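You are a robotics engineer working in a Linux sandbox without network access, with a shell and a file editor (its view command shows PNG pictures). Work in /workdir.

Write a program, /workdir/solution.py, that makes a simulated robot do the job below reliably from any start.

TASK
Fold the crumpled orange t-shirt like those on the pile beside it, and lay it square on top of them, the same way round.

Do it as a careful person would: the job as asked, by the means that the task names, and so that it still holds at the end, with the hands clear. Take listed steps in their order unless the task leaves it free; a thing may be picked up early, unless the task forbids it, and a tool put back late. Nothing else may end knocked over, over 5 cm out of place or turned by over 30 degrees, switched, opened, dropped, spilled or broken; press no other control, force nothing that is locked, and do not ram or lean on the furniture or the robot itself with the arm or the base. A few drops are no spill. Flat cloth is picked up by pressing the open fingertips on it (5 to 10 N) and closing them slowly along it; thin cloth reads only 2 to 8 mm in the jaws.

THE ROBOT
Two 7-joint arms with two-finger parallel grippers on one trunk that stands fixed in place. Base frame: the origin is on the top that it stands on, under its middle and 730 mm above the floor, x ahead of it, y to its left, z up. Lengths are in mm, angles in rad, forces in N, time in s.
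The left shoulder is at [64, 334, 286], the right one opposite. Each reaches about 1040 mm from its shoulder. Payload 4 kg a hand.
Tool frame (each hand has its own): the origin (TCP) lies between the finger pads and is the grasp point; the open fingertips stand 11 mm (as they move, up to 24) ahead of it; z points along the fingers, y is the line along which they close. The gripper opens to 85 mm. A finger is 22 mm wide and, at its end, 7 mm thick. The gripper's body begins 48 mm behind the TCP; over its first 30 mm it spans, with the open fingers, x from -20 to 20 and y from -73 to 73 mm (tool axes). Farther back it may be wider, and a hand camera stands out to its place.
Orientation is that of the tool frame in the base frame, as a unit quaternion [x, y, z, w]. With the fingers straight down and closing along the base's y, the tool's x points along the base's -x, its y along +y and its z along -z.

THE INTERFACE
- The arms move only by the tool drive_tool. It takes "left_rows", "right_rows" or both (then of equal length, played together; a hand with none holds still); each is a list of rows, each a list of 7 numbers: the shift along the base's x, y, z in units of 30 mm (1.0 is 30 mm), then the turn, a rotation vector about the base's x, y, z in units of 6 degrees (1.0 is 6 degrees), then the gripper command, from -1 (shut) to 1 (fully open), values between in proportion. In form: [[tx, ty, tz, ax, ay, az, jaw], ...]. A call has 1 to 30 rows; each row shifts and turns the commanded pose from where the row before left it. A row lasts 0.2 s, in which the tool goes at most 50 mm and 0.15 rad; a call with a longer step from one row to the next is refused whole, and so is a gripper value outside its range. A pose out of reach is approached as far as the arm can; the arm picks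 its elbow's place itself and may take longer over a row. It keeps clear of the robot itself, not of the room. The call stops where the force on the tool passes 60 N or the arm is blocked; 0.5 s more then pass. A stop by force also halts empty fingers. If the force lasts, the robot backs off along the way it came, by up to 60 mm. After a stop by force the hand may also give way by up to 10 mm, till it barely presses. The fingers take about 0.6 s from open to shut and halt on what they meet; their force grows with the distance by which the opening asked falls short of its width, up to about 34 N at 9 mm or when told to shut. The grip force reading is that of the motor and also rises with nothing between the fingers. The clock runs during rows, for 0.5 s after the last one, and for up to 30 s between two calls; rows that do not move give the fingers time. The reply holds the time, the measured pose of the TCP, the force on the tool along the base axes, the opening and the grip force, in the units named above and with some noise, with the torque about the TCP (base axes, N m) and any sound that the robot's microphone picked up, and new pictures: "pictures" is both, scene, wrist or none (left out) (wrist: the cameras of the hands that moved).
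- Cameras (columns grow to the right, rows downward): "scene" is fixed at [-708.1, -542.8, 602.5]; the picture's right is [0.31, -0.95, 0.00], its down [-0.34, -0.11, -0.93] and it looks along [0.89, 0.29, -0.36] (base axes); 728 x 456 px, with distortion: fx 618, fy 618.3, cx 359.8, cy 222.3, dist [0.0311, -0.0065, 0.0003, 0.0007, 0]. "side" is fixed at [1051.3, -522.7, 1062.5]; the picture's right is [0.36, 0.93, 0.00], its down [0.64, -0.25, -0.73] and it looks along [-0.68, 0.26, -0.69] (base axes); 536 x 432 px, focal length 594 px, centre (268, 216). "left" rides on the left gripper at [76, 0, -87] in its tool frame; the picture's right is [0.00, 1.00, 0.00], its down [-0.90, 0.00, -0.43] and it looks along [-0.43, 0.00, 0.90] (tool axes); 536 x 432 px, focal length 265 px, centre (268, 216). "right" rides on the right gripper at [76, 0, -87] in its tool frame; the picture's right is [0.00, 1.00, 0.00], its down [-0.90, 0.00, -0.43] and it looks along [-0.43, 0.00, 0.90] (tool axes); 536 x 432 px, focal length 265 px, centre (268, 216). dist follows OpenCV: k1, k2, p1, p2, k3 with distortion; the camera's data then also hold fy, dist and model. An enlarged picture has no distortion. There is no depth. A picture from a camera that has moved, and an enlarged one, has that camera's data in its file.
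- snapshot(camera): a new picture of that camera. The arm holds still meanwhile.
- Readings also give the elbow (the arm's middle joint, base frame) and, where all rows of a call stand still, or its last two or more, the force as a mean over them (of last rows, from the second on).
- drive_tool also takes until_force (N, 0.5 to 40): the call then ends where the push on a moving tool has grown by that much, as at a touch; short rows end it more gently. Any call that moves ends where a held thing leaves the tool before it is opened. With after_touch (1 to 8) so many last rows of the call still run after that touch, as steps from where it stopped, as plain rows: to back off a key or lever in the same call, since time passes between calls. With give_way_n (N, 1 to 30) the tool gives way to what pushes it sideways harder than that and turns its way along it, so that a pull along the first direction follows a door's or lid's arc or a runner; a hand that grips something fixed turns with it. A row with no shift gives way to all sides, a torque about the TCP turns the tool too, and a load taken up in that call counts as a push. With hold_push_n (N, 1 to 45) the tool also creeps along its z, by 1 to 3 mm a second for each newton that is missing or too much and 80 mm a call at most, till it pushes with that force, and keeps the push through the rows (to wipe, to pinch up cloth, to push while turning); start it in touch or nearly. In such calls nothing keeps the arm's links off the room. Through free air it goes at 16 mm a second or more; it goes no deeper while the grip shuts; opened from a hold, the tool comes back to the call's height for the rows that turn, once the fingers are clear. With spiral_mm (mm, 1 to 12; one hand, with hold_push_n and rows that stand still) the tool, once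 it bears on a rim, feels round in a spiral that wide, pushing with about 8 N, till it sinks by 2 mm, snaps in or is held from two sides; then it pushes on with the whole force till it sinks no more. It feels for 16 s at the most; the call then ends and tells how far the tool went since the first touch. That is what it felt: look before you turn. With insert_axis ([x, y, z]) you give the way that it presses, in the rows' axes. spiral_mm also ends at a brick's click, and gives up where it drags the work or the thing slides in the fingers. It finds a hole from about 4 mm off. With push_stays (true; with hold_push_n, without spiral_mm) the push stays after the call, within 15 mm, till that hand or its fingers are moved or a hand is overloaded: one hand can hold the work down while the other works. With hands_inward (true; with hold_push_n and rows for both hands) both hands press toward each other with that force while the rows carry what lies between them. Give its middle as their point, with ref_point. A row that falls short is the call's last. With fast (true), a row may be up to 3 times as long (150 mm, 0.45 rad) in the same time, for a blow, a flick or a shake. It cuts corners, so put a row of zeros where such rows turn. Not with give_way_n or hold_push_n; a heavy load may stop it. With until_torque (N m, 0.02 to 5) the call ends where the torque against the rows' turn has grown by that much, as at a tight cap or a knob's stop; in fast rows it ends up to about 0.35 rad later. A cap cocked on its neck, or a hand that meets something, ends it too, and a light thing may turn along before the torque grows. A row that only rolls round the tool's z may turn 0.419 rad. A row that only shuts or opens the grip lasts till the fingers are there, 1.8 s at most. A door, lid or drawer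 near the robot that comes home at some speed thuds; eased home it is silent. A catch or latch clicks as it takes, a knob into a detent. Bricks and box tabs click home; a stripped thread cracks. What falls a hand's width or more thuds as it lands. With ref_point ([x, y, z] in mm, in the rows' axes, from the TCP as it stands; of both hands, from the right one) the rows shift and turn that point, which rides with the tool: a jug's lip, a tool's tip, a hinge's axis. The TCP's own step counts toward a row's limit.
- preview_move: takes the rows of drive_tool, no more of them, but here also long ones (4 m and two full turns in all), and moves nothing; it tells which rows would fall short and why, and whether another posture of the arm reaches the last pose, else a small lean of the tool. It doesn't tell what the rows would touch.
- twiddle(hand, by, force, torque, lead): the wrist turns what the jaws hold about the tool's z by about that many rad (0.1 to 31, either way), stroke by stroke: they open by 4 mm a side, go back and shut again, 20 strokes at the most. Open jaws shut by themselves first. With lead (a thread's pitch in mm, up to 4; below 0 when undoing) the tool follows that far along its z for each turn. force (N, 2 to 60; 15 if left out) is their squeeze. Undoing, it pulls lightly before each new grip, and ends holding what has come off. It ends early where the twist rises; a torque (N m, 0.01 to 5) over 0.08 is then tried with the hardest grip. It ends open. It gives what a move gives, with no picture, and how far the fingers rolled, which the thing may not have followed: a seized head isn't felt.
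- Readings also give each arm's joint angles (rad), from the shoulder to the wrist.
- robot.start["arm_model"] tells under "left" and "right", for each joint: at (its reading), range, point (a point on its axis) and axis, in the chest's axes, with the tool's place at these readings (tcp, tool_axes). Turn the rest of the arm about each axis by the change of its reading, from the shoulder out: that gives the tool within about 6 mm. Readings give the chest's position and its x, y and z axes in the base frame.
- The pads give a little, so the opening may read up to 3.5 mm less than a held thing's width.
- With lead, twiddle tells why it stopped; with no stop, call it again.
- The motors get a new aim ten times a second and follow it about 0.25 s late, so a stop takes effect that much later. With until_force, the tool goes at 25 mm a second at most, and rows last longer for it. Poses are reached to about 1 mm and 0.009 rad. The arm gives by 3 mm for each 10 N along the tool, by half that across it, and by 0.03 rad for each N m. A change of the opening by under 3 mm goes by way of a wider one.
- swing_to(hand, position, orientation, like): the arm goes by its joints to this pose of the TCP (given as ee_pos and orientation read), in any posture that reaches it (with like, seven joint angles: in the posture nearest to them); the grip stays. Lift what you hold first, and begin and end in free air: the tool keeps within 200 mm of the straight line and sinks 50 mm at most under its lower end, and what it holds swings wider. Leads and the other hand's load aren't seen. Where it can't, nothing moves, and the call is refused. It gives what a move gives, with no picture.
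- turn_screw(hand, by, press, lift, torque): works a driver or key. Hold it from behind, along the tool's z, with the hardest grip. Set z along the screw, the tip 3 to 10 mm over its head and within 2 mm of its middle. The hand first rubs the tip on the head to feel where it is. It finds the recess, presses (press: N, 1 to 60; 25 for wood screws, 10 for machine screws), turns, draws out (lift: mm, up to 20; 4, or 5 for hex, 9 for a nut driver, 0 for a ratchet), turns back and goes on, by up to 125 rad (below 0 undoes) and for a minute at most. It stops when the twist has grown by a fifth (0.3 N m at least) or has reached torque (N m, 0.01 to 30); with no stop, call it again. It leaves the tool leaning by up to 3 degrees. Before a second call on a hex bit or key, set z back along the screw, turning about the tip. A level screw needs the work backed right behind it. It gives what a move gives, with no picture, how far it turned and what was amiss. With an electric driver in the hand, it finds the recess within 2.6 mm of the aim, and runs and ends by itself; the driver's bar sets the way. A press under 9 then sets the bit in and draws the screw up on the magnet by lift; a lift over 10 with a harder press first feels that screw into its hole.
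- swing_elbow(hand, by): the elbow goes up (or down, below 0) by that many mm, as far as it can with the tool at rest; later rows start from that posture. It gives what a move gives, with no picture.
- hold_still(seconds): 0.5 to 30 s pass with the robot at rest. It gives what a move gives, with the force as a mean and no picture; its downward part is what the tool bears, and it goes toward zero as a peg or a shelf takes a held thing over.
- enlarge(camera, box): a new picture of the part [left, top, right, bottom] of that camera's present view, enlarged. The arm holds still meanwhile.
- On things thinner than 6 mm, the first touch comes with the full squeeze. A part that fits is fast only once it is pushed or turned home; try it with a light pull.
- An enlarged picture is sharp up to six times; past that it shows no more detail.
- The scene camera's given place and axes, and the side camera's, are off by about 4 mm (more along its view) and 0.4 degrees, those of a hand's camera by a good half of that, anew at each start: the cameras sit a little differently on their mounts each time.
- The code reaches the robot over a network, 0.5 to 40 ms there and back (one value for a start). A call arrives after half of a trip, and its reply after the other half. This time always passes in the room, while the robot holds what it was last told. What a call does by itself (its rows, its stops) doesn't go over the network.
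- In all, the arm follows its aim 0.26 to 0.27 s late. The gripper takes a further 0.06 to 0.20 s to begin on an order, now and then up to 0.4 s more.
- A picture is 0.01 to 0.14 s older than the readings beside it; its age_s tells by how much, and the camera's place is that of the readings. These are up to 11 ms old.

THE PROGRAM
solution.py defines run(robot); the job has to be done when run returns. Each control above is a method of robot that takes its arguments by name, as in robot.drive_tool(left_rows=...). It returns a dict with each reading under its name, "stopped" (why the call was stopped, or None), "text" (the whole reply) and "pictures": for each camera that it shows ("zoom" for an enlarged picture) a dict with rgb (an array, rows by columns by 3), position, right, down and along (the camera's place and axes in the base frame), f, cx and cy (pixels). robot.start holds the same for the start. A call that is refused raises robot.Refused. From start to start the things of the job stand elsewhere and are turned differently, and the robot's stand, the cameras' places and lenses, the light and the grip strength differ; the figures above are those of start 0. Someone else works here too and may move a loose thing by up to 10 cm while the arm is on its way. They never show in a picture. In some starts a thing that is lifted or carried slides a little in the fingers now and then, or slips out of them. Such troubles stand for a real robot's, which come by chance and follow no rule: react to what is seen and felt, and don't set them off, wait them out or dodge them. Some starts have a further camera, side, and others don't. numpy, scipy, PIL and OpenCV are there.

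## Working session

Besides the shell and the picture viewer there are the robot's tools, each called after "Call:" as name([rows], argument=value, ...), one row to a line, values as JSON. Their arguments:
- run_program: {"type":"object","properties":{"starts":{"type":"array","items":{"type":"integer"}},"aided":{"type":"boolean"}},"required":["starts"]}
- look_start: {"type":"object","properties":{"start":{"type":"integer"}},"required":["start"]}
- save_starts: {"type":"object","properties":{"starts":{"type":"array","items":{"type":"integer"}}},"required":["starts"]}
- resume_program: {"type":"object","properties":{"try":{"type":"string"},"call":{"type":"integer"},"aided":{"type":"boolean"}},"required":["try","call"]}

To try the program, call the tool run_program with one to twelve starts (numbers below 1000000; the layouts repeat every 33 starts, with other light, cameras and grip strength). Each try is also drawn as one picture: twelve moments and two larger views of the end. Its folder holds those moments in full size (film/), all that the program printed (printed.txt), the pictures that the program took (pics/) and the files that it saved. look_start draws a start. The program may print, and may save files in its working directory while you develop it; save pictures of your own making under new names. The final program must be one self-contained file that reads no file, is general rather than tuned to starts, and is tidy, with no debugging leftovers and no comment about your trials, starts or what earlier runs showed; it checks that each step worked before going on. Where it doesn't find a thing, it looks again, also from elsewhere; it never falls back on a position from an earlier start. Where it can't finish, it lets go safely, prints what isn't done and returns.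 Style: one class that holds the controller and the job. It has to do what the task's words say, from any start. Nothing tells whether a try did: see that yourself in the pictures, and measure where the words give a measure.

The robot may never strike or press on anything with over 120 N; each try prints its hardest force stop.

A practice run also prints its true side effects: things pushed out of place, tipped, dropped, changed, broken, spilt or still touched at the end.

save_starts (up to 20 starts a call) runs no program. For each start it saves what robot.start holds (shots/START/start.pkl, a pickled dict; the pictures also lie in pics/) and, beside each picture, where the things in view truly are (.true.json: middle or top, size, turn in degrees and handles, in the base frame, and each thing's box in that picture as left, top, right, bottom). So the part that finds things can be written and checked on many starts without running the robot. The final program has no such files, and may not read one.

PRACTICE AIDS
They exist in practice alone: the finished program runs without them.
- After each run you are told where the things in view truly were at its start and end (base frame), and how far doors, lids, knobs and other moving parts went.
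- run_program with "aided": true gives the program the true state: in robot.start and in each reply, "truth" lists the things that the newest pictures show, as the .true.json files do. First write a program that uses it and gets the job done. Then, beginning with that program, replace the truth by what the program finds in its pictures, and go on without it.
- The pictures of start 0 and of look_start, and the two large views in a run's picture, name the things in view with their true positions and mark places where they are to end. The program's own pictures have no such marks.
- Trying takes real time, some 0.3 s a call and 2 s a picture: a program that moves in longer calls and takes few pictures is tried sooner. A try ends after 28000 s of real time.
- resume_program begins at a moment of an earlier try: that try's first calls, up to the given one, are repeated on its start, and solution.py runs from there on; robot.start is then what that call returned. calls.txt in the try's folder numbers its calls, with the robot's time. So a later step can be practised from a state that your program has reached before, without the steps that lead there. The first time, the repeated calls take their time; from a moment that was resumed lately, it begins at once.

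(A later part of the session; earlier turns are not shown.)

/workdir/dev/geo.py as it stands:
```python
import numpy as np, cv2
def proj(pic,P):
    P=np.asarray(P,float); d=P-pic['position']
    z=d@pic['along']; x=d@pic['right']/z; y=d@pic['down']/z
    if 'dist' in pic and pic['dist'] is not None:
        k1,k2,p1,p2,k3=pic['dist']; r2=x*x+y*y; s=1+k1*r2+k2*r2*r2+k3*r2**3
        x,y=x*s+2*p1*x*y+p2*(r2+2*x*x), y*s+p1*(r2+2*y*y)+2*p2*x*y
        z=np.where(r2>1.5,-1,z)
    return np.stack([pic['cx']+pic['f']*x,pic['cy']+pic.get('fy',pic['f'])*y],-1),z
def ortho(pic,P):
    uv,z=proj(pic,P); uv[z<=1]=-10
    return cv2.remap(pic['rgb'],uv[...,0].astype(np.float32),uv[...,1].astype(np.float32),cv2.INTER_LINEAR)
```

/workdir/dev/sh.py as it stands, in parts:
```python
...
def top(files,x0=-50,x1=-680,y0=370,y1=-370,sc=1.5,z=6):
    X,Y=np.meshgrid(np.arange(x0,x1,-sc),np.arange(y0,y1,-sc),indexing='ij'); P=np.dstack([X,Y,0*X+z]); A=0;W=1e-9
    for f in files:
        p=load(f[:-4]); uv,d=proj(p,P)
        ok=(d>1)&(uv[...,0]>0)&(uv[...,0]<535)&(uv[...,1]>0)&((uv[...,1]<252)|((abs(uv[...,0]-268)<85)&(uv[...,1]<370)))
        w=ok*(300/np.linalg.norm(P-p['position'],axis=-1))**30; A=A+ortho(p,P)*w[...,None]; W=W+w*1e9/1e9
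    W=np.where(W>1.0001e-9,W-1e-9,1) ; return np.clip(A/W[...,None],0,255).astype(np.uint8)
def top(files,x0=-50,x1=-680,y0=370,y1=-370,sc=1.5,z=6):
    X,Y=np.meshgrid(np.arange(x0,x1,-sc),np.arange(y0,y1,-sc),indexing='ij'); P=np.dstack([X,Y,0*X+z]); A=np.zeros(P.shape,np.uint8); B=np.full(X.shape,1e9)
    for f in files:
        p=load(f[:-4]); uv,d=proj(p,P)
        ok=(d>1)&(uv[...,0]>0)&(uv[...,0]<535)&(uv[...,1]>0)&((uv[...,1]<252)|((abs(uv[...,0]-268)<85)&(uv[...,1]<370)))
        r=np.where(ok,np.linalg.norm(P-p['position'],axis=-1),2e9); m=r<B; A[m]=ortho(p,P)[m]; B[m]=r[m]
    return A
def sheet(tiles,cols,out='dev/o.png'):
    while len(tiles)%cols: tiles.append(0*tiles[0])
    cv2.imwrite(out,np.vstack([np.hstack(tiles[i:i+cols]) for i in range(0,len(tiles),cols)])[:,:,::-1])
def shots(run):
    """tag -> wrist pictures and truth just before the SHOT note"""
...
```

```bash
cd /workdir && cat dev/mock.py dev/rm.py dev/sh.py
```

```text
"""A cheap stand-in for the robot: perfect arms, a one-layer cloth without self-contact, flat-shaded pictures."""
import os
os.environ['OMP_NUM_THREADS'] = os.environ['OPENBLAS_NUM_THREADS'] = '1'
import numpy as np, cv2, pickle, scipy.sparse as sp
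from scipy.spatial import Delaunay
from scipy.spatial.transform import Rotation as Rot
cv2.setNumThreads(1)
HANDS = ('left', 'right')
HALF = [(0, 0), (70, 0), (160, -30), (270, -100), (218, -198), (170, -175), (170, -480), (0, -480)]
KEY = [(-170, -480), (170, -480), (270, -100), (-270, -100), (0, 0)]
# robot place in the table frame and its turn
LAY = {}
for s in (2, 6, 18, 21, 25, 26, 30): LAY[s] = (-303, -248, 0)
for s in (4, 5, 8, 9, 10, 12, 14, 16, 20, 22, 28, 31, 32): LAY[s] = (-403, -247, 0)
LAY.update({11: (-503, -247, 0), 0: (-303, -298, 45), 17: (-404, -298, 45), 24: (-253, -297, 45), 27: (-353, -298, 45), 19: (-703, -348, 45),
            29: (-603, -347, 45), 3: (-753, -398, 45), 13: (-753, -398, 45), 15: (-753, -298, 45), 1: (-703, -247, -45), 23: (-503, -247, -45), 7: (-203, -148, -90)})
TABLE = np.array([(180, 150), (180, -650), (-885, -650), (-1020, -515), (-1020, 150)], float)


def R2(a): return np.array([[np.cos(a), -np.sin(a)], [np.sin(a), np.cos(a)]])


def mesh(h=24):
    out = np.array(HALF[1:-1] + [(-x, y) for x, y in HALF[-2:0:-1]], float)
    pts = []
    for a, b in zip(out, np.roll(out, -1, 0)):
        n = max(1, round(np.linalg.norm(b - a) / h)); pts += [a + (b - a) * i / n for i in range(n)]
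    c = out.astype(np.float32)
    for j, y in enumerate(np.arange(-10, -480, -h * .87)):
        for x in np.arange(-288, 290, h) + (j % 2) * h / 2:
            if cv2.pointPolygonTest(c, (float(x), float(y)), True) > h * .55: pts.append((x, y))
    pts = np.array(pts); tri = Delaunay(pts).simplices
    tri = np.array([t for t in tri if cv2.pointPolygonTest(c, tuple(map(float, pts[t].mean(0))), True) > 2])
    return pts, tri


class Cloth:
    def __init__(self, bend=12.):
        self.uv, self.tri = mesh(); n = self.n = len(self.uv); self.dt = dt = .0125
        ed = {}
        for t in self.tri:
            for i in range(3): ed.setdefault(tuple(sorted((t[i], t[(i + 1) % 3]))), []).append(t[(i + 2) % 3])
        E = np.array(list(ed)); m = len(E)
        self.D = sp.csr_matrix((np.tile([1., -1], m), (np.repeat(np.arange(m), 2), E.ravel())), (m, n)); self.DT = self.D.T.tocsr()
        self.L = np.linalg.norm(self.D @ self.uv, axis=1); B = np.zeros((n, n))
        for (a, b), o in ed.items():
            if len(o) == 2:
                ids = [a, b, *o]; w = np.linalg.svd(np.vstack([self.uv[ids].T, np.ones(4)]))[2][-1]; B[np.ix_(ids, ids)] += np.outer(w, w)
        self.k = 60.; self.A = np.eye(n) + self.k * (self.DT @ self.D).toarray() + bend * dt * dt * 200 * B
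        self.pins = {}; self.inv = {}; self.key = [int(np.argmin(np.linalg.norm(self.uv - k, axis=1))) for k in KEY]
        self.x = np.column_stack([self.uv, np.full(n, 2.)]); self.v = np.zeros((n, 3)); self.air = np.zeros(n); self.t = 0; self.calm = 0

    def step(self, targets, ground):
        dt = self.dt; ids = np.concatenate([p[0] for p in self.pins.values()] + [np.zeros(0, int)]); key = tuple(ids)
        if key not in self.inv:
            A = self.A.copy(); A[ids, ids] += 3000; self.inv = {key: np.linalg.inv(A).astype(np.float32)}
        y = self.x + dt * self.v * .985; y[:, 2] -= 9810 * dt * dt; base = y.copy()
        for h, (i, off) in self.pins.items(): base[i] += 3000 * (targets[h][0] + off @ targets[h][1].T)
        g = ground(self.x); lam = getattr(self, 'lam', np.zeros((self.n, 3))); x = self.x + dt * self.v
        for it in range(8):
            d = self.D @ x; d *= (self.k * self.L / np.sqrt((d * d).sum(1) + 1e-9))[:, None]
            x = self.x + self.inv[key] @ (base + lam + self.DT @ d - self.Ax).astype(np.float32) if it else None
            if x is None:
                self.Ax = self.A @ self.x; self.Ax[ids] += 3000 * self.x[ids]
                x = self.x + self.inv[key] @ (base + lam + self.DT @ d - self.Ax).astype(np.float32)
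            lam[:, 2] = np.maximum(0, lam[:, 2] + 1.5 * (g - x[:, 2])); lam[:, :2] -= 1.5 * (x - self.x)[:, :2]
            lam[:, :2] *= np.minimum(1, .6 * lam[:, 2] / np.sqrt((lam[:, :2] ** 2).sum(1) + 1e-12))[:, None]
        x[:, 2] = np.maximum(x[:, 2], np.minimum(g, self.x[:, 2] + 6) - 1)
        self.lam = lam; self.v = (x - self.x) / dt; self.x = x; self.t += dt; self.air[x[:, 2] > g + 18] = self.t


class Refused(Exception): pass


class Robot:
    Refused = Refused

    def __init__(self, start, S=None, render=None, seed=0):
        self.S, self.render, self.rng = S, render, np.random.default_rng(seed + start)
        s0 = pickle.load(open(f'/workdir/shots/{start % 33}/start.pkl', 'rb')); x, y, a = LAY[start % 33]; a = np.radians(a)
        self.to_base = lambda p: (np.asarray(p, float) - (x, y)) @ R2(a)
        self.table, self.pile, self.pile_yaw = self.to_base(TABLE), self.to_base((0, 0)), -a
        self.p = {h: np.array(s0[h + '_ee_pos'], float) for h in HANDS}; self.r = {h: Rot.from_quat(s0[h + '_orientation']) for h in HANDS}
        self.w = {h: 85. for h in HANDS}; self.t = 0; self.awake_t = 0; self.awake = False; self.worst = []; self.frames = []; self.ncall = 0; self.hook = None
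        self.c = c = Cloth()
        import json, glob
        tr = [t for f in glob.glob(f'/workdir/shots/{start % 33}/pics/*.true.json') for t in (lambda j: j if isinstance(j, list) else j.get('things', j.get('truth')))(json.load(open(f))) if 'crew' in t['name']][0]
        cen, tip = np.array(tr['centre'][:2]), np.array(tr['own_corners'][3][:2]); u = (tip - cen) / np.linalg.norm(tip - cen)
        # a heap: zigzag pleats both ways, with one sleeve sticking out
        d = c.uv - KEY[3]; e1 = np.array([.8, -.6]); s, n = d @ e1, d @ np.array([.6, .8])
        zig = lambda v, w: w / 2 - np.abs((v + w / 2) % (2 * w) - w)
        al = np.where(s < 150, 150 - s, zig(s - 150, 170)); ac = zig(n, 190)
        c.x = np.column_stack([cen + al[:, None] * u + ac[:, None] * np.array([-u[1], u[0]]), 3 + s * .06 + np.abs(n) * .05 * (s > 80)])
        self.start = self.reply(None, HANDS); self.start['pictures'] = self.pictures(HANDS) if render else {}

    def ground(self, x):
        q = (x[:, :2] - self.pile) @ R2(self.pile_yaw); g = np.where((np.abs(q[:, 0]) < 122) & (np.abs(q[:, 1]) < 107), 64., 2.)
        return g

    def off_table(self):
        t = self.table.astype(np.float32); return max(-cv2.pointPolygonTest(t, tuple(map(float, p[:2])), True) for p in self.c.x[::3] if p[2] < 30) if (self.c.x[::3, 2] < 30).any() else -99

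    def pictures(self, cams): return {h: self.render(self, h) for h in cams} if self.render else {}

    def reply(self, pictures, moved):
        c = self.c; r = {'stopped': None, 'text': '', 't': round(self.t, 1), 'pictures': self.pictures(moved) if pictures in ('wrist', 'both') else {}}
        for h in HANDS:
            held = h in c.pins
            r.update({h + '_ee_pos': self.p[h].round(1).tolist(), h + '_orientation': self.r[h].as_quat().tolist(), h + '_width': max(self.w[h], 3. if held else .1),
                      h + '_grasp_force': 35. * (self.w[h] < 3), h + '_wrist_force': [0, 0, 0], h + '_joint angles': [0] * 7, h + '_elbow': [0, 0, 0]})
        box = cv2.boxPoints(cv2.minAreaRect(c.x[:, :2].astype(np.float32)))
        r['truth'] = [{'name': 'crew', 'centre': c.x.mean(0).round().tolist(), 'own_corners': c.x[c.key[:4]].round().tolist(), 'neck': c.x[c.key[4]].round().tolist(),
                       'corners': np.column_stack([box, 0 * box[:, 0]]).round().tolist(), 'lies_open': .9, 'top_z': c.x[:, 2].max().round()},
                      {'name': 'folded', 'centre': [*self.pile, 52], 'yaw': 90 + np.degrees(self.pile_yaw)}]
        return r

    def check(self):
        S = self.S
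        if S is None: return
        poses = {}
        for h in HANDS:
            f = S.ShirtFolder.__new__(S.ShirtFolder); f.reply = {h + '_ee_pos': self.p[h], h + '_orientation': self.r[h].as_quat()}; poses[h] = f.measured(h)
        m = S.margins(poses)
        if m.min() < -3: self.worst.append((self.ncall, round(self.t, 1), int(m.argmin()), round(m.min())))

    def advance(self, goals, dur):
        c = self.c; n = max(1, round(dur / c.dt)); start = {h: (self.p[h].copy(), self.r[h]) for h in HANDS}
        if c.pins: c.calm = 0
        if self.awake and c.calm < 80:
            rv = {h: (goals[h][1] * start[h][1].inv()).as_rotvec() for h in goals}
            for i in range(1, n + 1):
                tg = {h: (start[h][0] + (goals[h][0] - start[h][0]) * i / n, (Rot.from_rotvec(rv[h] * i / n) * start[h][1]).as_matrix()) if h in goals else (start[h][0], start[h][1].as_matrix()) for h in c.pins}
                c.step(tg, self.ground); c.calm += 1
        for h in goals: self.p[h], self.r[h] = goals[h]
        self.t += dur; self.awake_t += dur * self.awake; self.check()

    def jaw(self, h, w):
        c = self.c
        if w < 3 <= self.w[h]:
            M = self.r[h].as_matrix(); loc = (c.x - self.p[h]) @ M
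            i = np.where((np.abs(loc[:, 0]) < 17) & (np.abs(loc[:, 1]) < self.w[h] / 2 + 2) & (loc[:, 2] < 30) & (loc[:, 2] > -10))[0]
            if len(i):
                off = loc[i].copy(); off[:, 2] = np.minimum(off[:, 2], 21) - (self.w[h] / 2 - np.abs(off[:, 1])); off[:, 1] *= .15
                c.pins[h] = (i, off); self.awake = True
        if w > 8 and h in c.pins: del c.pins[h]
        self.w[h] = w

    def drive_tool(self, left_rows=None, right_rows=None, pictures=None, fast=False, hold_push_n=None, until_force=None):
        rows = {h: np.array(r, float) for h, r in (('left', left_rows), ('right', right_rows)) if r is not None}; self.ncall += 1
        n = {len(r) for r in rows.values()}; assert len(n) == 1 and 1 <= min(n) <= 30, n
        assert not (fast and hold_push_n)
        for r in rows.values():
            assert np.isfinite(r).all() and np.abs(r[:, 6]).max() <= 1
            assert np.linalg.norm(r[:, :3], axis=1).max() * 30 <= 50 * (3 if fast else 1) and np.radians(np.linalg.norm(r[:, 3:6], axis=1).max() * 6) <= .15 * (3 if fast else 1), r
        if hold_push_n:
            for h in rows:
                z = self.r[h].apply([0, 0, 1]); gap = self.p[h][2] - 24 * -z[2] - self.ground(self.p[h][None])[0] + 2
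                self.advance({h: (self.p[h] + z * gap / -z[2], self.r[h])}, max(.1, gap / 20))
        for i in range(min(n)):
            goals = {h: (self.p[h] + 30 * r[i, :3], Rot.from_rotvec(r[i, 3:6] * 6, degrees=True) * self.r[h]) for h, r in rows.items()}
            dw = max(abs((r[i, 6] + 1) * 42.5 - self.w[h]) for h, r in rows.items()); still = all(np.abs(r[i, :6]).max() < 1e-6 for r in rows.values())
            for h, r in rows.items():
                self.jaw(h, (r[i, 6] + 1) * 42.5)
                if goals[h][0][2] < 12: self.worst.append((self.ncall, 'table', h, goals[h][0].round()))
            self.advance(goals, .7 if still and dw > 2 else .2)
            if self.hook: self.hook(self)
        self.advance({}, .5); self.frames.append((self.ncall, self.t, self.c.x.copy(), self.c.air.copy(), {h: self.p[h].copy() for h in HANDS}))
        return self.reply(pictures, list(rows))

    def swing_to(self, hand, position, orientation, like=None):
        S = self.S; f = S.ShirtFolder.__new__(S.ShirtFolder); ends = []; self.ncall += 1
        for p, q in ((self.p[hand], self.r[hand].as_quat()), (position, orientation)):
            f.reply = {hand + '_ee_pos': p, hand + '_orientation': q}; ends.append(f.measured(hand))
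        ends = np.array(ends); base = S.SHOULDER[hand][:2]; az = S.azimuth(hand, ends); rad = S.length(ends[:, :2] - base)
        dur = 1 + max(abs(az[1] - az[0]), abs(np.diff(ends[:, 3] - az)[0])) / .4; n = round(dur / .2)
        for s in (1 - np.cos(np.pi * np.arange(1, n + 1) / n)) / 2:
            pose = S.blend(*ends, s); a = S.blend(*az, s); pose[:2] = base + S.blend(*rad, s) * S.heading(a)
            pose[4:] = S.blend(R2(a - az[0]) @ ends[0, 4:], R2(a - az[1]) @ ends[1, 4:], s)
            self.advance({hand: (pose[:3], S.rotation(pose))}, .2)
        return self.reply(None, [])

    def snapshot(self, camera):
        self.t += .05; r = self.reply(None, [])
        if camera in HANDS: r['pictures'] = self.pictures([camera])
        return r

    def enlarge(self, camera, box):
        self.t += .05; r = self.reply(None, [])
        if self.render: r['pictures'] = {'zoom': self.render(self, camera, box)}
        return r

    def flatten(self, s):
        c = self.c; c.v[:] = 0; c.air[:] = 0
        c.x = np.column_stack([-135 + c.uv[:, 1], c.uv[:, 0], 2 + 0 * c.air] if s < 0 else [-620 - c.uv[:, 1], -c.uv[:, 0], 2 + 0 * c.air])

    def hold_still(self, seconds):
        self.advance({}, seconds); return self.reply(None, [])

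    def film(self, path, pick=None, cols=8, scale=5.):
        tiles = []
        for k, t, x, air, p in (self.frames if pick is None else [self.frames[i] for i in pick]):
            px = lambda q: (np.stack([800 - q[..., 1], 1000 - q[..., 0]], -1) / scale).astype(np.int32)
            im = np.full((int(1800 / scale), int(1600 / scale), 3), 60, np.uint8); cv2.fillPoly(im, [px(self.table)], (120, 165, 200))
            cv2.fillPoly(im, [px(self.pile + np.array([(122, 107), (122, -107), (-122, -107), (-122, 107)]) @ R2(self.pile_yaw).T)], (30, 60, 150))
            T = self.c.tri; nz = np.cross(x[T[:, 1]] - x[T[:, 0]], x[T[:, 2]] - x[T[:, 0]])[:, 2]
            for i in np.lexsort((x[T, 2].mean(1), air[T].mean(1))):
                col = (45, 100, 220) if nz[i] > 0 else (160, 90, 60)
                if self.c.uv[T[i], 1].mean() > -40 and abs(self.c.uv[T[i], 0].mean()) < 70: col = (0, 255, 255)
                cv2.fillConvexPoly(im, px(x[T[i]]), col)
            for c in ((60, 330), (60, -330), (0, 0)): cv2.circle(im, tuple(map(int, px(np.array(c, float)))), int(46 / scale), (230, 230, 230), -1)
            for h, c in zip(HANDS, ((60, 330), (60, -330))):
                cv2.line(im, tuple(map(int, px(np.array(c, float)))), tuple(map(int, px(p[h]))), (255, 255, 255), 1); cv2.putText(im, '%d' % p[h][2], tuple(map(int, px(p[h]))), 0, .35, (0, 255, 0))
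            cv2.putText(im, f'#{k} {t:.0f}s', (3, 14), 0, .45, (255, 255, 255)); tiles.append(im)
        while len(tiles) % cols: tiles.append(0 * tiles[0])
        cv2.imwrite(path, np.vstack([np.hstack(tiles[i:i + cols]) for i in range(0, len(tiles), cols)]))
import sys,os,time,importlib.util
sys.path.insert(0,'/workdir/dev')
import mock, numpy as np
spec=importlib.util.spec_from_file_location('S','/workdir/solution.py'); S=importlib.util.module_from_spec(spec); spec.loader.exec_module(S)
render=None
if os.environ.get('R'):
    from render import render
for s in map(int,sys.argv[1:]):
    d=f'/tmp/mock/{s}'; os.makedirs(d,exist_ok=True); os.chdir(d); t=time.time()
    r=mock.Robot(s,S,render); S.run(r)
    w={}
    for e in r.worst:
        k=(e[0],e[2]); w[k]=min(w.get(k,0),e[3]) if e[1]!='table' else 'table'
    print(f'start {s}: t={r.t:.0f} awake={r.awake_t:.0f} calls={r.ncall} wall={time.time()-t:.0f}',w,flush=True)
    if r.frames: r.film(d+'/film.png')
# top views of the table from the wrist pictures: sh.py out x0 x1 y0 y1 scale cols files
import sys,numpy as np,cv2,json
sys.path.insert(0,'dev')
from mos import load,ortho,proj
def top(files,x0=-50,x1=-680,y0=370,y1=-370,sc=1.5,z=6):
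    X,Y=np.meshgrid(np.arange(x0,x1,-sc),np.arange(y0,y1,-sc),indexing='ij'); P=np.dstack([X,Y,0*X+z]); A=0;W=1e-9
    for f in files:
        p=load(f[:-4]); uv,d=proj(p,P)
        ok=(d>1)&(uv[...,0]>0)&(uv[...,0]<535)&(uv[...,1]>0)&((uv[...,1]<252)|((abs(uv[...,0]-268)<85)&(uv[...,1]<370)))
        w=ok*(300/np.linalg.norm(P-p['position'],axis=-1))**30; A=A+ortho(p,P)*w[...,None]; W=W+w*1e9/1e9
    W=np.where(W>1.0001e-9,W-1e-9,1) ; return np.clip(A/W[...,None],0,255).astype(np.uint8)
def top(files,x0=-50,x1=-680,y0=370,y1=-370,sc=1.5,z=6):
    X,Y=np.meshgrid(np.arange(x0,x1,-sc),np.arange(y0,y1,-sc),indexing='ij'); P=np.dstack([X,Y,0*X+z]); A=np.zeros(P.shape,np.uint8); B=np.full(X.shape,1e9)
    for f in files:
        p=load(f[:-4]); uv,d=proj(p,P)
        ok=(d>1)&(uv[...,0]>0)&(uv[...,0]<535)&(uv[...,1]>0)&((uv[...,1]<252)|((abs(uv[...,0]-268)<85)&(uv[...,1]<370)))
        r=np.where(ok,np.linalg.norm(P-p['position'],axis=-1),2e9); m=r<B; A[m]=ortho(p,P)[m]; B[m]=r[m]
    return A
def sheet(tiles,cols,out='dev/o.png'):
    while len(tiles)%cols: tiles.append(0*tiles[0])
    cv2.imwrite(out,np.vstack([np.hstack(tiles[i:i+cols]) for i in range(0,len(tiles),cols)])[:,:,::-1])
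def shots(run):
    """tag -> wrist pictures and truth just before the SHOT note"""
    import glob,re
    pics=sorted(glob.glob(run+'/pics/*.png'))[4 if glob.glob(run+'/pics/000_side.png') else 3:]; groups={}
    for f in pics: groups.setdefault(f.split('/')[-1][:3],[]).append(f)
    wr=[[f for f in g if 'left' in f or 'right' in f] for g in groups.values()]; wr=[w for w in wr if w]
    res=[];cur=None;truth=None;k=0
    for l in open(run+'/log.txt'):
        if 'TRUTH' in l: truth=eval(l[l.index('{'):])
        if l.startswith('#') and ("'camera': 'left'" in l or "'camera': 'right'" in l): k+=1
        if l.startswith('#') and 'pictures' in l: pend=True; cur=l
        if l.startswith('SHOT') and cur: res.append((l[5:].strip(),truth)); cur=None
    return wr,res
if __name__=='__main__':
    import glob
    tiles=[]
    for run in sorted(glob.glob(sys.argv[1])):
        wr,res=shots(run)
        for i in map(int,sys.argv[2].split(',')):
            if i>=len(wr): continue
            a=top(wr[i],sc=float(sys.argv[4])); cv2.putText(a,run[5:]+' '+str(i),(4,16),0,.55,(0,255,0),1); tiles.append(a)
    sheet(tiles,int(sys.argv[3]))
```

```bash
cd /workdir && python3 - <<'E'
import sys; sys.path.insert(0,'dev')
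from sh import *
import glob
tiles=[]
for run in sorted(glob.glob('runs/007*')):
    wr,res=shots(run)
    print(run,len(wr),[r[0] for r in res])
    if len(wr)>2:
        a=top(wr[2],sc=1.6); cv2.putText(a,run[5:],(4,16),0,.55,(0,255,0),1); tiles.append(a)
sheet(tiles,4)
E
```

```text
runs/007_start10 4 ['trail 11', 'diagonal down 18', 'flat 25']
runs/007_start12 4 ['trail 12', 'diagonal down 20', 'flat 28']
runs/007_start14 4 ['trail 11', 'diagonal down 18', 'flat 25']
runs/007_start16 4 ['trail 12', 'diagonal down 20', 'flat 28']
runs/007_start20 3 ['trail 12', 'mishap 20']
runs/007_start28 2 ['trail 11']
runs/007_start31 4 ['trail 12', 'diagonal down 20', 'flat 28']
runs/007_start32 4 ['trail 13', 'diagonal down 21', 'flat 29']
runs/007_start4 2 ['trail 12']
runs/007_start5 4 ['trail 11', 'diagonal down 18', 'flat 25']
runs/007_start8 4 ['trail 12', 'diagonal down 20', 'flat 28']
runs/007_start9 4 ['trail 11', 'diagonal down 18', 'flat 25']
```

View /workdir/dev/o.png

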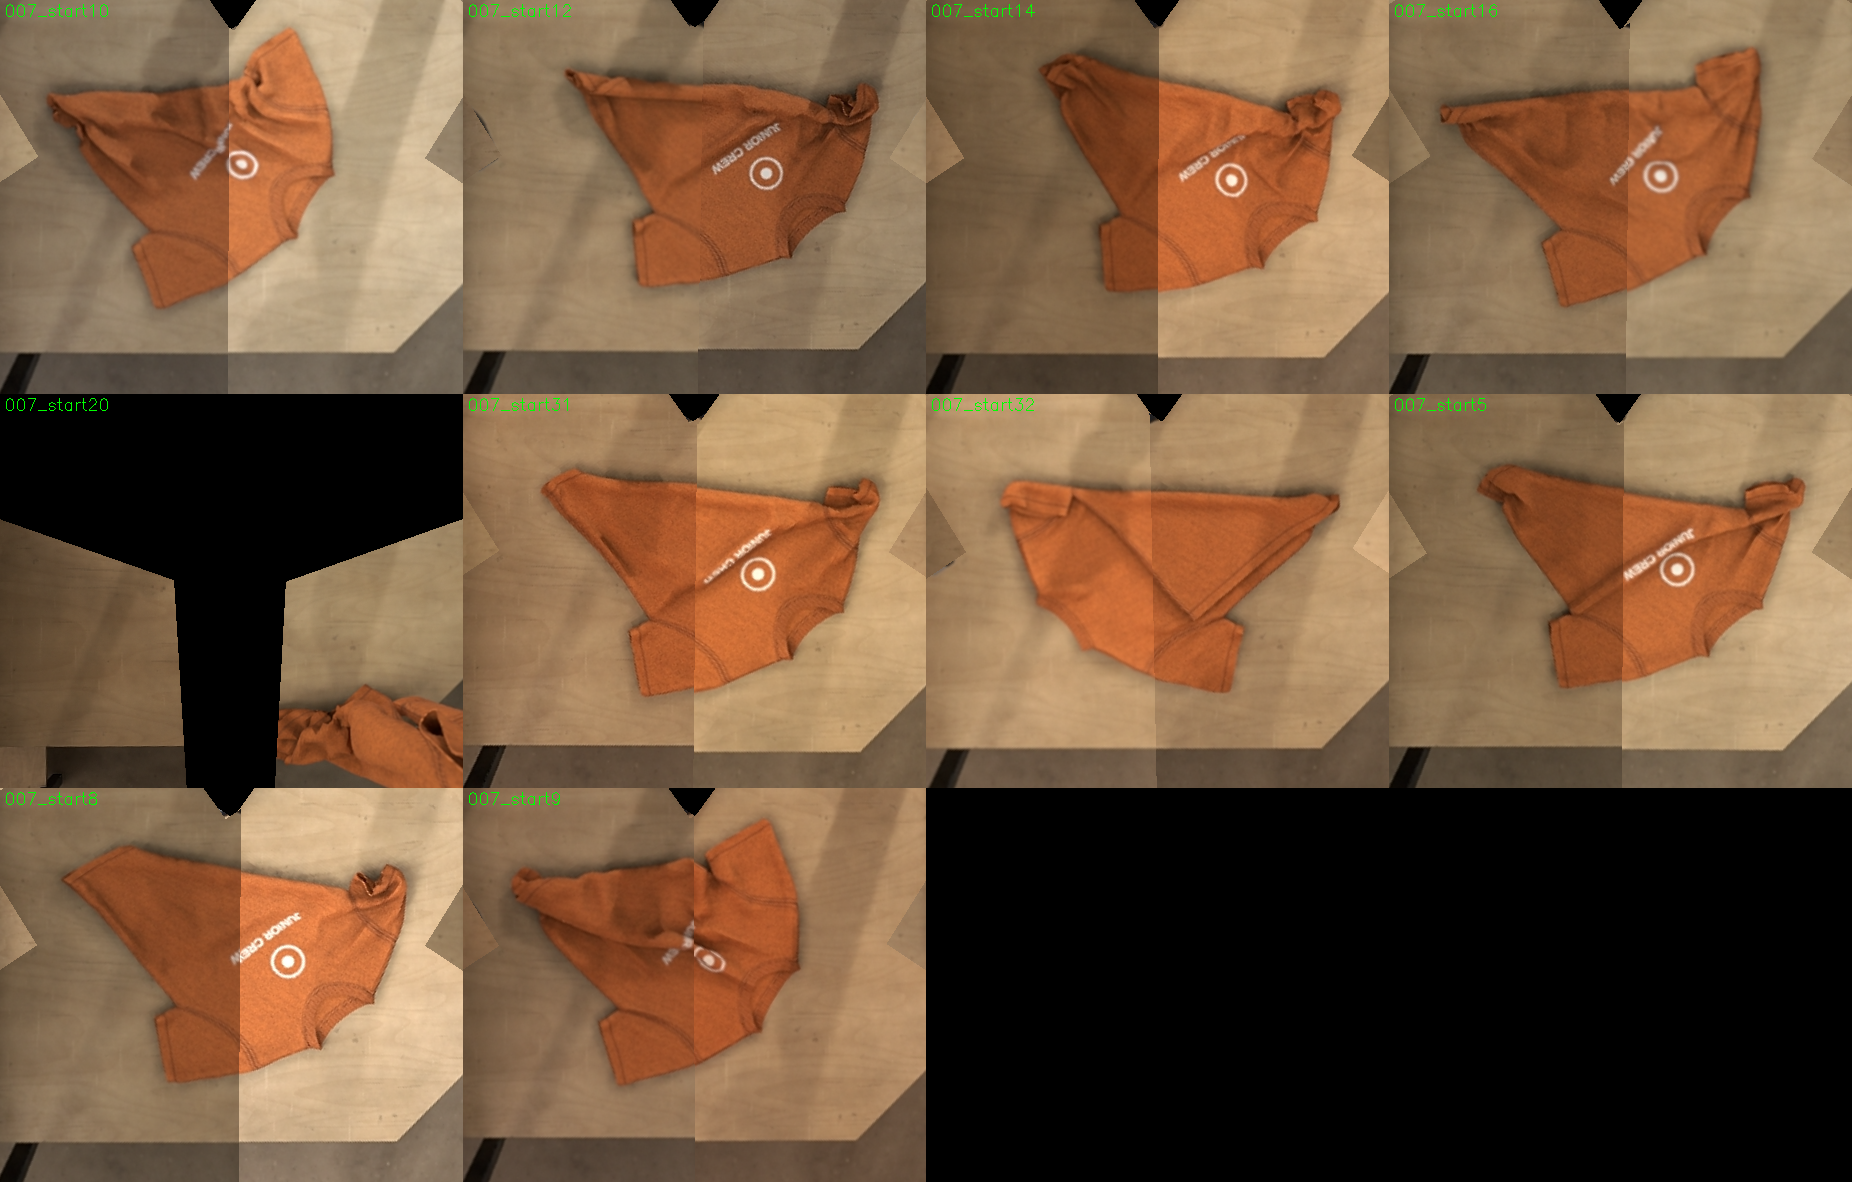

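```bash
cd /workdir && python3 - <<'E'
import sys; sys.path.insert(0,'dev')
from sh import *
import glob
tiles=[]
for run in sorted(glob.glob('runs/007*')):
    wr,res=shots(run)
    if len(wr)>3:
        a=top(wr[3],sc=1.6); cv2.putText(a,run[5:],(4,16),0,.55,(0,255,0),1); tiles.append(a)
for run in ['runs/007_start8','runs/007_start32','runs/007_start16']:
    wr,res=shots(run)
    a=top(wr[1],sc=1.6); cv2.putText(a,run[5:],(4,16),0,.55,(0,255,0),1); tiles.append(a)
sheet(tiles,4)
E
ls runs/007_start8/pics runs/004_start4/pics runs/003_start11/pics; cat start0/pics/*.true.json | head -c 2500
```

```text
runs/003_start11/pics:
000_left.json
000_left.png
000_right.json
000_right.png
000_scene.json
000_scene.png
000_side.json
000_side.png
001_left.json
001_left.png
001_right.json
001_right.png
007_right.json
007_right.png
007_scene.json
007_scene.png
008_side.json
008_side.png
009_left.json
009_left.png
012_left.json
012_left.png

runs/004_start4/pics:
000_left.json
000_left.png
000_right.json
000_right.png
000_scene.json
000_scene.png
000_side.json
000_side.png
005_right.json
005_right.png
006_left.json
006_left.png
007_left.json
007_left.png
007_right.json
007_right.png
012_right.json
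012_right.png
012_scene.json
012_scene.png
013_left.json
013_left.png
014_side.json
014_side.png
015_left.json
015_left.png

runs/007_start8/pics:
000_left.json
000_left.png
000_right.json
000_right.png
000_scene.json
000_scene.png
000_side.json
000_side.png
008_right.json
008_right.png
015_scene.json
015_scene.png
016_side.json
016_side.png
017_left.json
017_left.png
017_right.json
017_right.png
019_scene.json
019_scene.png
020_side.json
020_side.png
025_scene.json
025_scene.png
026_side.json
026_side.png
027_left.json
027_left.png
027_right.json
027_right.png
029_scene.json
029_scene.png
030_side.json
030_side.png
035_scene.json
035_scene.png
036_side.json
036_side.png
037_left.json
037_left.png
037_right.json
037_right.png
039_scene.json
039_scene.png
040_side.json
040_side.png
041_scene.json
041_scene.png
042_side.json
042_side.pngcat: 'start0/pics/*.true.json': No such file or directory
```

View /workdir/dev/o.png

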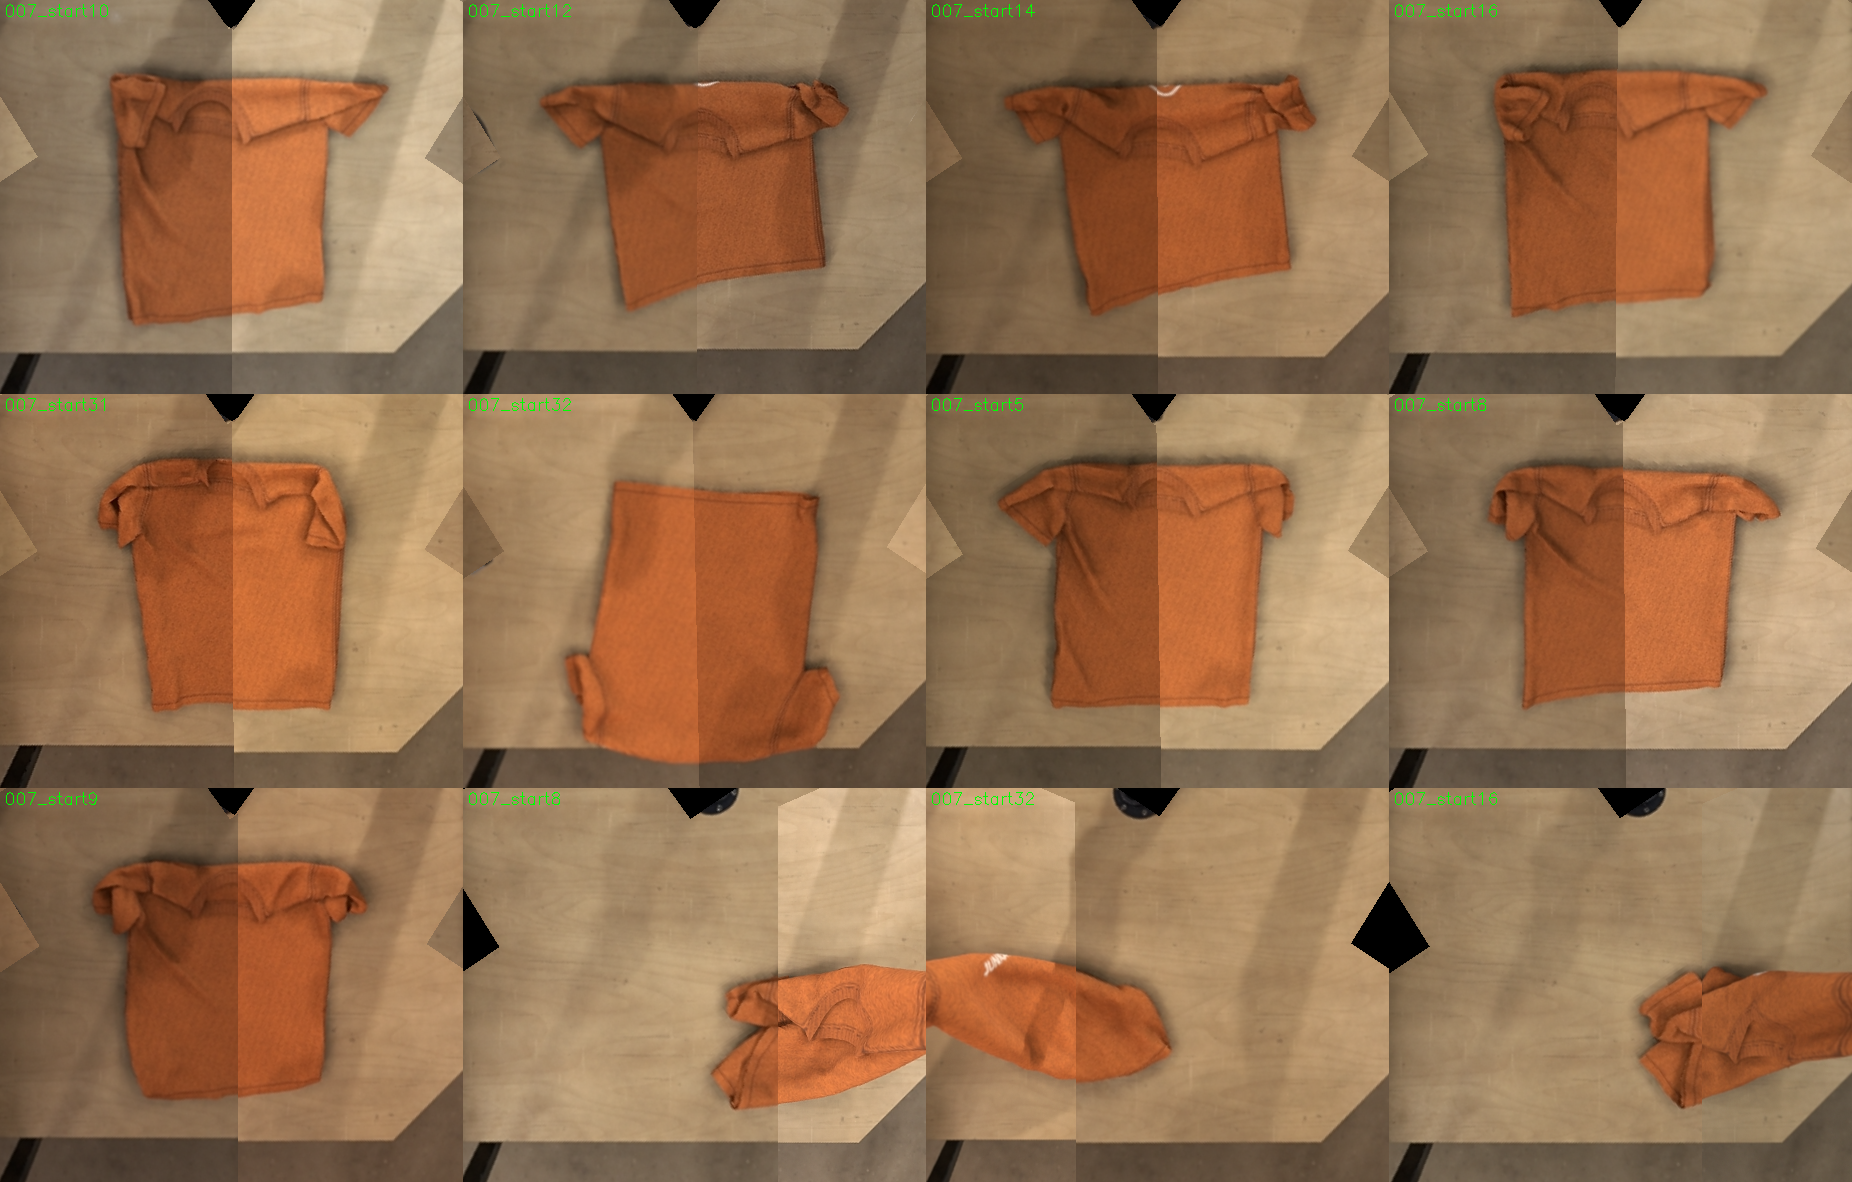

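```bash
cd /workdir && cat dev/pin.py dev/lg.py dev/mos.py; python3 dev/pin.py 2>&1 | head -70; cat runs/007_start8/calls.txt | head -60
```

```text
import sys,re
for f in sys.argv[1:]:
    out=[];t0=0;head=''
    for l in open(f).read().split('\n'):
        m=re.match(r'#(\d+) \[(\d+) t=(\S+)\] (\w+) n=(\d+)(.*)',l)
        if m: head='#%s %.1f/%s%s'%(m[1],float(m[3])-t0,m[5],'H' if 'hold' in m[6] else ''); t0=float(m[3]); out.append(' | '+head); continue
        if l.startswith('#'): continue
        m=re.match(r'\s+(\w) \[(.*?)\] .* F\[(.*?)\] w(\S+) g(\S+)',l)
        if m and float(m[4])<20: out[-1]+=' %s:%s/%.0f'%(m[1],m[4],float(m[5]))+('(z%.0f F%.0f)'%(float(m[2].split()[2]),float(m[3].split(',')[2])) if float(m[2].split()[2])<40 else '')
        if '! stopped' in l: out[-1]+=' STOP'
    print(f[5:16],''.join(o for o in out if ':' in o or 'STOP' in o))
import sys,re
for f in sys.argv[1:]:
    print('==',f)
    L=open(f).read().split('\n'); last={}; snap=False
    for l in L:
        if l.startswith('#'):
            snap='snapshot' in l or 'enlarge' in l
            if not snap: print(l[:110])
        elif 'TRUTH' in l:
            if snap: continue
            d=eval(l[l.index('{'):]); print('   T',' '.join('%d,%d,%d'%tuple(p) for p in d['own_corners']+[d['neck']]),d['lies_open'],d['top_z'])
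        elif l.startswith(('     l ','     r ')):
            m=re.match(r'\s+(\w) (\[.*?\]) (\[.*?\]) err (\[.*?\]) (\S+) F(\[.*?\]) w(\S+) g(\S+)',l)
            if not m: continue
            s='%s %s e%s F%s w%s g%s'%(m[1],re.sub(r'[\s.]+',' ',m[2]),re.sub(r'\s+',' ',m[4]),m[6].replace(', ',' '),m[7],m[8])
            key=(tuple(round(float(v)/3) for v in m[2].strip('[]').split()),round(float(m[7])/2))
            if last.get(m[1])!=key or float(m[7])<15: print('  ',s)
            last[m[1]]=key
        elif l.strip() and not l.startswith('  '): print(l[:200])
        elif '!' in l: print(l[:200])
import sys,json,glob,numpy as np,cv2
sys.path.insert(0,'dev')
from geo import *
def load(f):
    p={k:(np.array(v) if isinstance(v,list) else v) for k,v in json.load(open(f+'.json')).items()}
    p['rgb']=cv2.imread(f+'.png')[:,:,::-1].copy(); return p
if __name__=='__main__':
  X,Y=np.meshgrid(np.arange(1100,-1000,-4.),np.arange(1000,-1000,-4.),indexing='ij')
  P=np.dstack([X,Y,0*X]); out=[]
  for s in sys.argv[1:]:
    st=[];W=[]
    for f in sorted(glob.glob(f'runs/005_start{s}/pics/00[5-9]*.png')):
        p=load(f[:-4]); uv,z=proj(p,P)
        ok=(z>1)&(uv[...,0]>0)&(uv[...,0]<535)&(uv[...,1]>0)&((uv[...,1]<250)|((abs(uv[...,0]-268)<85)&(uv[...,1]<330)))
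        st.append(np.where(ok[...,None],ortho(p,P),np.nan))
    a=np.nan_to_num(np.nanmedian(st,0)).astype(np.uint8)
    for v in range(-1000,1100,200):
        cv2.line(a,(0,(1100-v)//4),(500,(1100-v)//4),(0,160,0) if v else (255,0,0),1); cv2.line(a,((1000-v)//4,0),((1000-v)//4,525),(0,160,0) if v else (255,0,0),1)
    for y in (330,-330): cv2.circle(a,((1000-y)//4,(1100-60)//4),12,(0,0,255),2); cv2.circle(a,((1000-y)//4,(1100-60)//4),180,(0,0,255),1)
    cv2.putText(a,s,(5,25),0,1,(255,255,0),2); out.append(a)
  while len(out)%4: out.append(0*out[0])
  cv2.imwrite('dev/o.png',np.vstack([np.hstack(out[i:i+4]) for i in range(0,len(out),4)])[:,:,::-1])
1 7.6 s swing_to
2 12.4 s swing_to
3 13.7 s drive_tool
4 21.6 s swing_to
5 21.6 s snapshot
6 24.0 s drive_tool
7 25.7 s drive_tool
8 28.4 s drive_tool
9 33.6 s swing_to
10 33.6 s snapshot
11 33.6 s snapshot
12 40.0 s drive_tool
13 40.0 s snapshot
14 40.0 s snapshot
15 43.1 s drive_tool
16 48.7 s drive_tool
17 51.3 s drive_tool
18 51.3 s snapshot
19 51.3 s snapshot
20 58.2 s drive_tool
21 58.3 s snapshot
22 58.3 s snapshot
23 61.2 s drive_tool
24 66.8 s drive_tool
25 70.5 s drive_tool
26 70.5 s snapshot
27 70.5 s snapshot
28 77.1 s drive_tool
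29 77.1 s snapshot
30 77.2 s snapshot
31 77.2 s snapshot
32 77.2 s snapshot
```

```bash
cd /workdir && python3 dev/pin.py runs/007*/log.txt; python3 dev/mos.py 4 2 11 0 17 24 13 15 1 23 7 3; cat dev/geo.py; python3 -c "
import json,glob
for f in glob.glob('shots/4/pics/*scene*.true.json'): print(open(f).read())"
```

```text
007_start10  | #6 3.5/11 r:3.1/23(z26 F11) | #7 3.6/11 r:3.1/23 | #8 5.2/0 r:3.1/23 | #11 7.1/29 r:3.1/23 | #14 4.7/13 l:6.6/18(z29 F12) r:3.1/23 | #15 2.6/10 l:5.7/16 r:3.5/23 | #21 8.2/13 l:7.2/4(z26 F9) r:5.4/3(z26 F12) | #22 4.2/16 l:3.1/22 r:4.7/3
007_start12  | #7 1.6/1H r:3.2/45(z26 F7) | #8 3.5/11 r:3.2/45 | #9 5.9/0 r:3.2/45 | #12 6.4/29 r:3.2/45 | #15 3.2/11 r:3.2/45 | #16 2.1/1H l:4.2/45(z27 F8) r:3.2/45 | #17 2.6/10 l:4.2/45 r:3.2/44 | #24 5.6/1H l:5.2/5(z26 F8) r:7.7/13(z29 F6) | #25 3.7/14 l:3.6/45 r:7.2/10
007_start14  | #6 3.2/11 r:3.3/40(z26 F9) | #7 3.5/11 r:3.3/39 | #8 5.2/0 r:3.3/40 | #11 7.2/29 r:3.3/40 | #14 5.0/13 l:7.0/27(z28 F5) r:3.3/40 | #15 2.8/10 l:6.4/24 r:3.3/40 | #21 8.5/12 l:4.7/7(z26 F7) r:7.2/17(z27 F18) | #22 3.9/14 l:4.4/6 r:6.4/13
007_start16  | #7 1.8/1H r:2.9/37(z26 F7) | #8 2.8/11 r:2.9/38 | #9 5.2/0 r:2.9/36 | #12 6.4/29 r:2.9/37 | #15 3.2/11 r:2.9/37 | #16 5.5/1H l:4.5/8(z28 F7) r:2.9/36 | #17 2.6/10 l:4.1/6 r:2.9/37 | #24 5.5/1H l:4.7/6(z27 F9) r:4.9/6(z27 F7) | #25 4.1/16 l:4.7/7 r:4.2/6
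007_start20  | #7 1.7/1H r:3.1/24(z26 F7) | #8 2.7/11 r:3.1/24 | #9 5.2/0 r:3.1/24 | #12 6.5/29 r:3.1/24 | #15 3.1/11 r:3.1/24 | #16 5.6/1H l:7.7/8(z30 F7) r:3.1/24 | #17 2.7/10 l:6.2/6 r:3.1/24 | #20 1.3/24 l:0.0/20 r:3.1/24 STOP
007_start28  | #6 3.7/11 r:3.4/27(z26 F13) | #7 2.8/11 r:3.4/27 | #8 5.1/0 r:3.6/27 | #11 6.4/29 r:3.0/27 | #14 8.5/13 l:8.4/7(z30 F10) r:3.0/26 | #15 2.3/10 l:0.2/22 r:3.0/27 STOP
007_start31  | #7 1.3/1H r:3.4/27(z26 F8) | #8 3.5/11 r:3.4/28 | #9 6.1/0 r:3.4/28 | #12 6.4/29 r:3.4/28 | #15 2.9/10 r:3.4/28 | #16 5.6/1H l:4.8/3(z27 F6) r:3.4/27 | #17 2.6/10 l:3.6/28 r:3.4/27 | #24 5.6/1H l:4.7/4(z26 F7) r:6.0/5(z26 F6) | #25 3.5/14 l:3.1/28 r:3.7/29
007_start32  | #8 1.6/1H l:3.4/36(z26 F8) | #9 3.8/12 l:3.4/36 | #10 5.9/0 l:2.8/36 | #13 6.4/29 l:2.8/36 | #16 3.0/10 l:2.8/36 | #17 5.5/1H l:2.8/36 r:4.4/11(z27 F8) | #18 2.5/9 l:2.8/36 r:4.0/10 | #25 5.6/1H l:4.7/4(z26 F7) r:3.6/12(z26 F7) | #26 3.5/12 l:3.5/36 r:3.6/12
007_start4/  | #7 1.2/1H r:3.3/40(z26 F7) | #8 2.9/11 r:3.3/41 | #9 5.3/0 r:3.3/40 | #12 6.5/29 r:3.3/40 | #15 3.1/11 r:3.3/41 | #16 5.6/1H l:6.3/8(z29 F7) r:3.3/41 | #17 3.2/10 l:0.1/33 r:3.3/40 STOP
007_start5/  | #6 7.7/11 r:4.2/7(z26 F15) | #7 3.6/11 r:4.2/7 | #8 5.2/0 r:4.2/7 | #11 6.6/29 r:4.2/6 | #14 4.9/13 l:4.7/34(z28 F12) r:4.2/7 | #15 2.8/10 l:4.3/35 r:4.2/7 | #21 8.5/12 l:4.9/5(z26 F10) r:4.8/5(z26 F11) | #22 4.5/14 l:2.9/35 r:3.5/35
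007_start8/  | #7 1.7/1H r:3.3/28(z26 F6) | #8 2.7/11 r:3.3/28 | #9 5.2/0 r:3.3/28 | #12 6.4/29 r:3.3/28 | #15 3.1/11 r:3.3/28 | #16 5.6/1H l:7.2/9(z28 F8) r:3.3/28 | #17 2.6/10 l:7.0/7 r:3.3/28 | #24 5.6/1H l:5.2/5(z26 F8) r:5.2/6(z27 F6) | #25 3.7/14 l:3.2/28 r:4.8/4
007_start9/  | #6 3.7/11 r:3.4/26(z26 F5) | #7 2.9/11 r:3.4/27 | #8 5.3/0 r:3.4/27 | #11 6.4/29 r:3.4/27 | #14 4.7/13 l:8.1/22(z27 F11) r:3.4/27 | #15 2.6/10 l:7.6/20 r:3.4/27 | #21 8.5/13 l:5.7/4(z26 F11) r:6.2/4(z26 F11) | #22 3.7/15 l:3.2/27 r:3.6/27
import numpy as np, cv2
def proj(pic,P):
    P=np.asarray(P,float); d=P-pic['position']
    z=d@pic['along']; x=d@pic['right']/z; y=d@pic['down']/z
    if 'dist' in pic and pic['dist'] is not None:
        k1,k2,p1,p2,k3=pic['dist']; r2=x*x+y*y; s=1+k1*r2+k2*r2*r2+k3*r2**3
        x,y=x*s+2*p1*x*y+p2*(r2+2*x*x), y*s+p1*(r2+2*y*y)+2*p2*x*y
        z=np.where(r2>1.5,-1,z)
    return np.stack([pic['cx']+pic['f']*x,pic['cy']+pic.get('fy',pic['f'])*y],-1),z
def ortho(pic,P):
    uv,z=proj(pic,P); uv[z<=1]=-10
    return cv2.remap(pic['rgb'],uv[...,0].astype(np.float32),uv[...,1].astype(np.float32),cv2.INTER_LINEAR)
{"time_s": 0.0, "things": [{"name": "orange junior crew t-shirt", "centre": [345.0, -110.0, 26.0], "corners": [[375.0, -226.0, 3.0], [494.0, -102.0, 8.0], [316.0, 16.0, 6.0], [211.0, -112.0, 30.0]], "top_z": 80.0, "own_corners": [[324.0, -54.0, 6.0], [370.0, -82.0, 2.0], [311.0, -118.0, 1.0], [491.0, -114.0, 7.0]], "lies_open": 0.2, "neck": [382.0, -151.0, 2.0], "box": [283, 320, 467, 451]}, {"name": "folded orange t-shirt", "centre": [403.0, 247.0, 52.0], "size": [215.0, 244.0, 21.0], "yaw": 90.0, "tilt": 0, "foot_top_z": [41.0, 62.0], "box": [518, 290, 740, 371]}, {"name": "folded orange t-shirt", "centre": [403.0, 246.0, 31.0], "size": [215.0, 244.0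, 21.0], "yaw": 91.0, "tilt": 0, "foot_top_z": [19.0, 43.0], "box": [519, 320, 741, 390]}, {"name": "folded orange t-shirt", "centre": [400.0, 254.0, 10.0], "size": [215.0, 244.0, 21.0], "yaw": 89.0, "tilt": 0, "foot_top_z": [-2.0, 22.0], "box": [520, 332, 741, 403]}]}/workdir/dev/mos.py:16: RuntimeWarning: All-NaN slice encountered
  a=np.nan_to_num(np.nanmedian(st,0)).astype(np.uint8)
```

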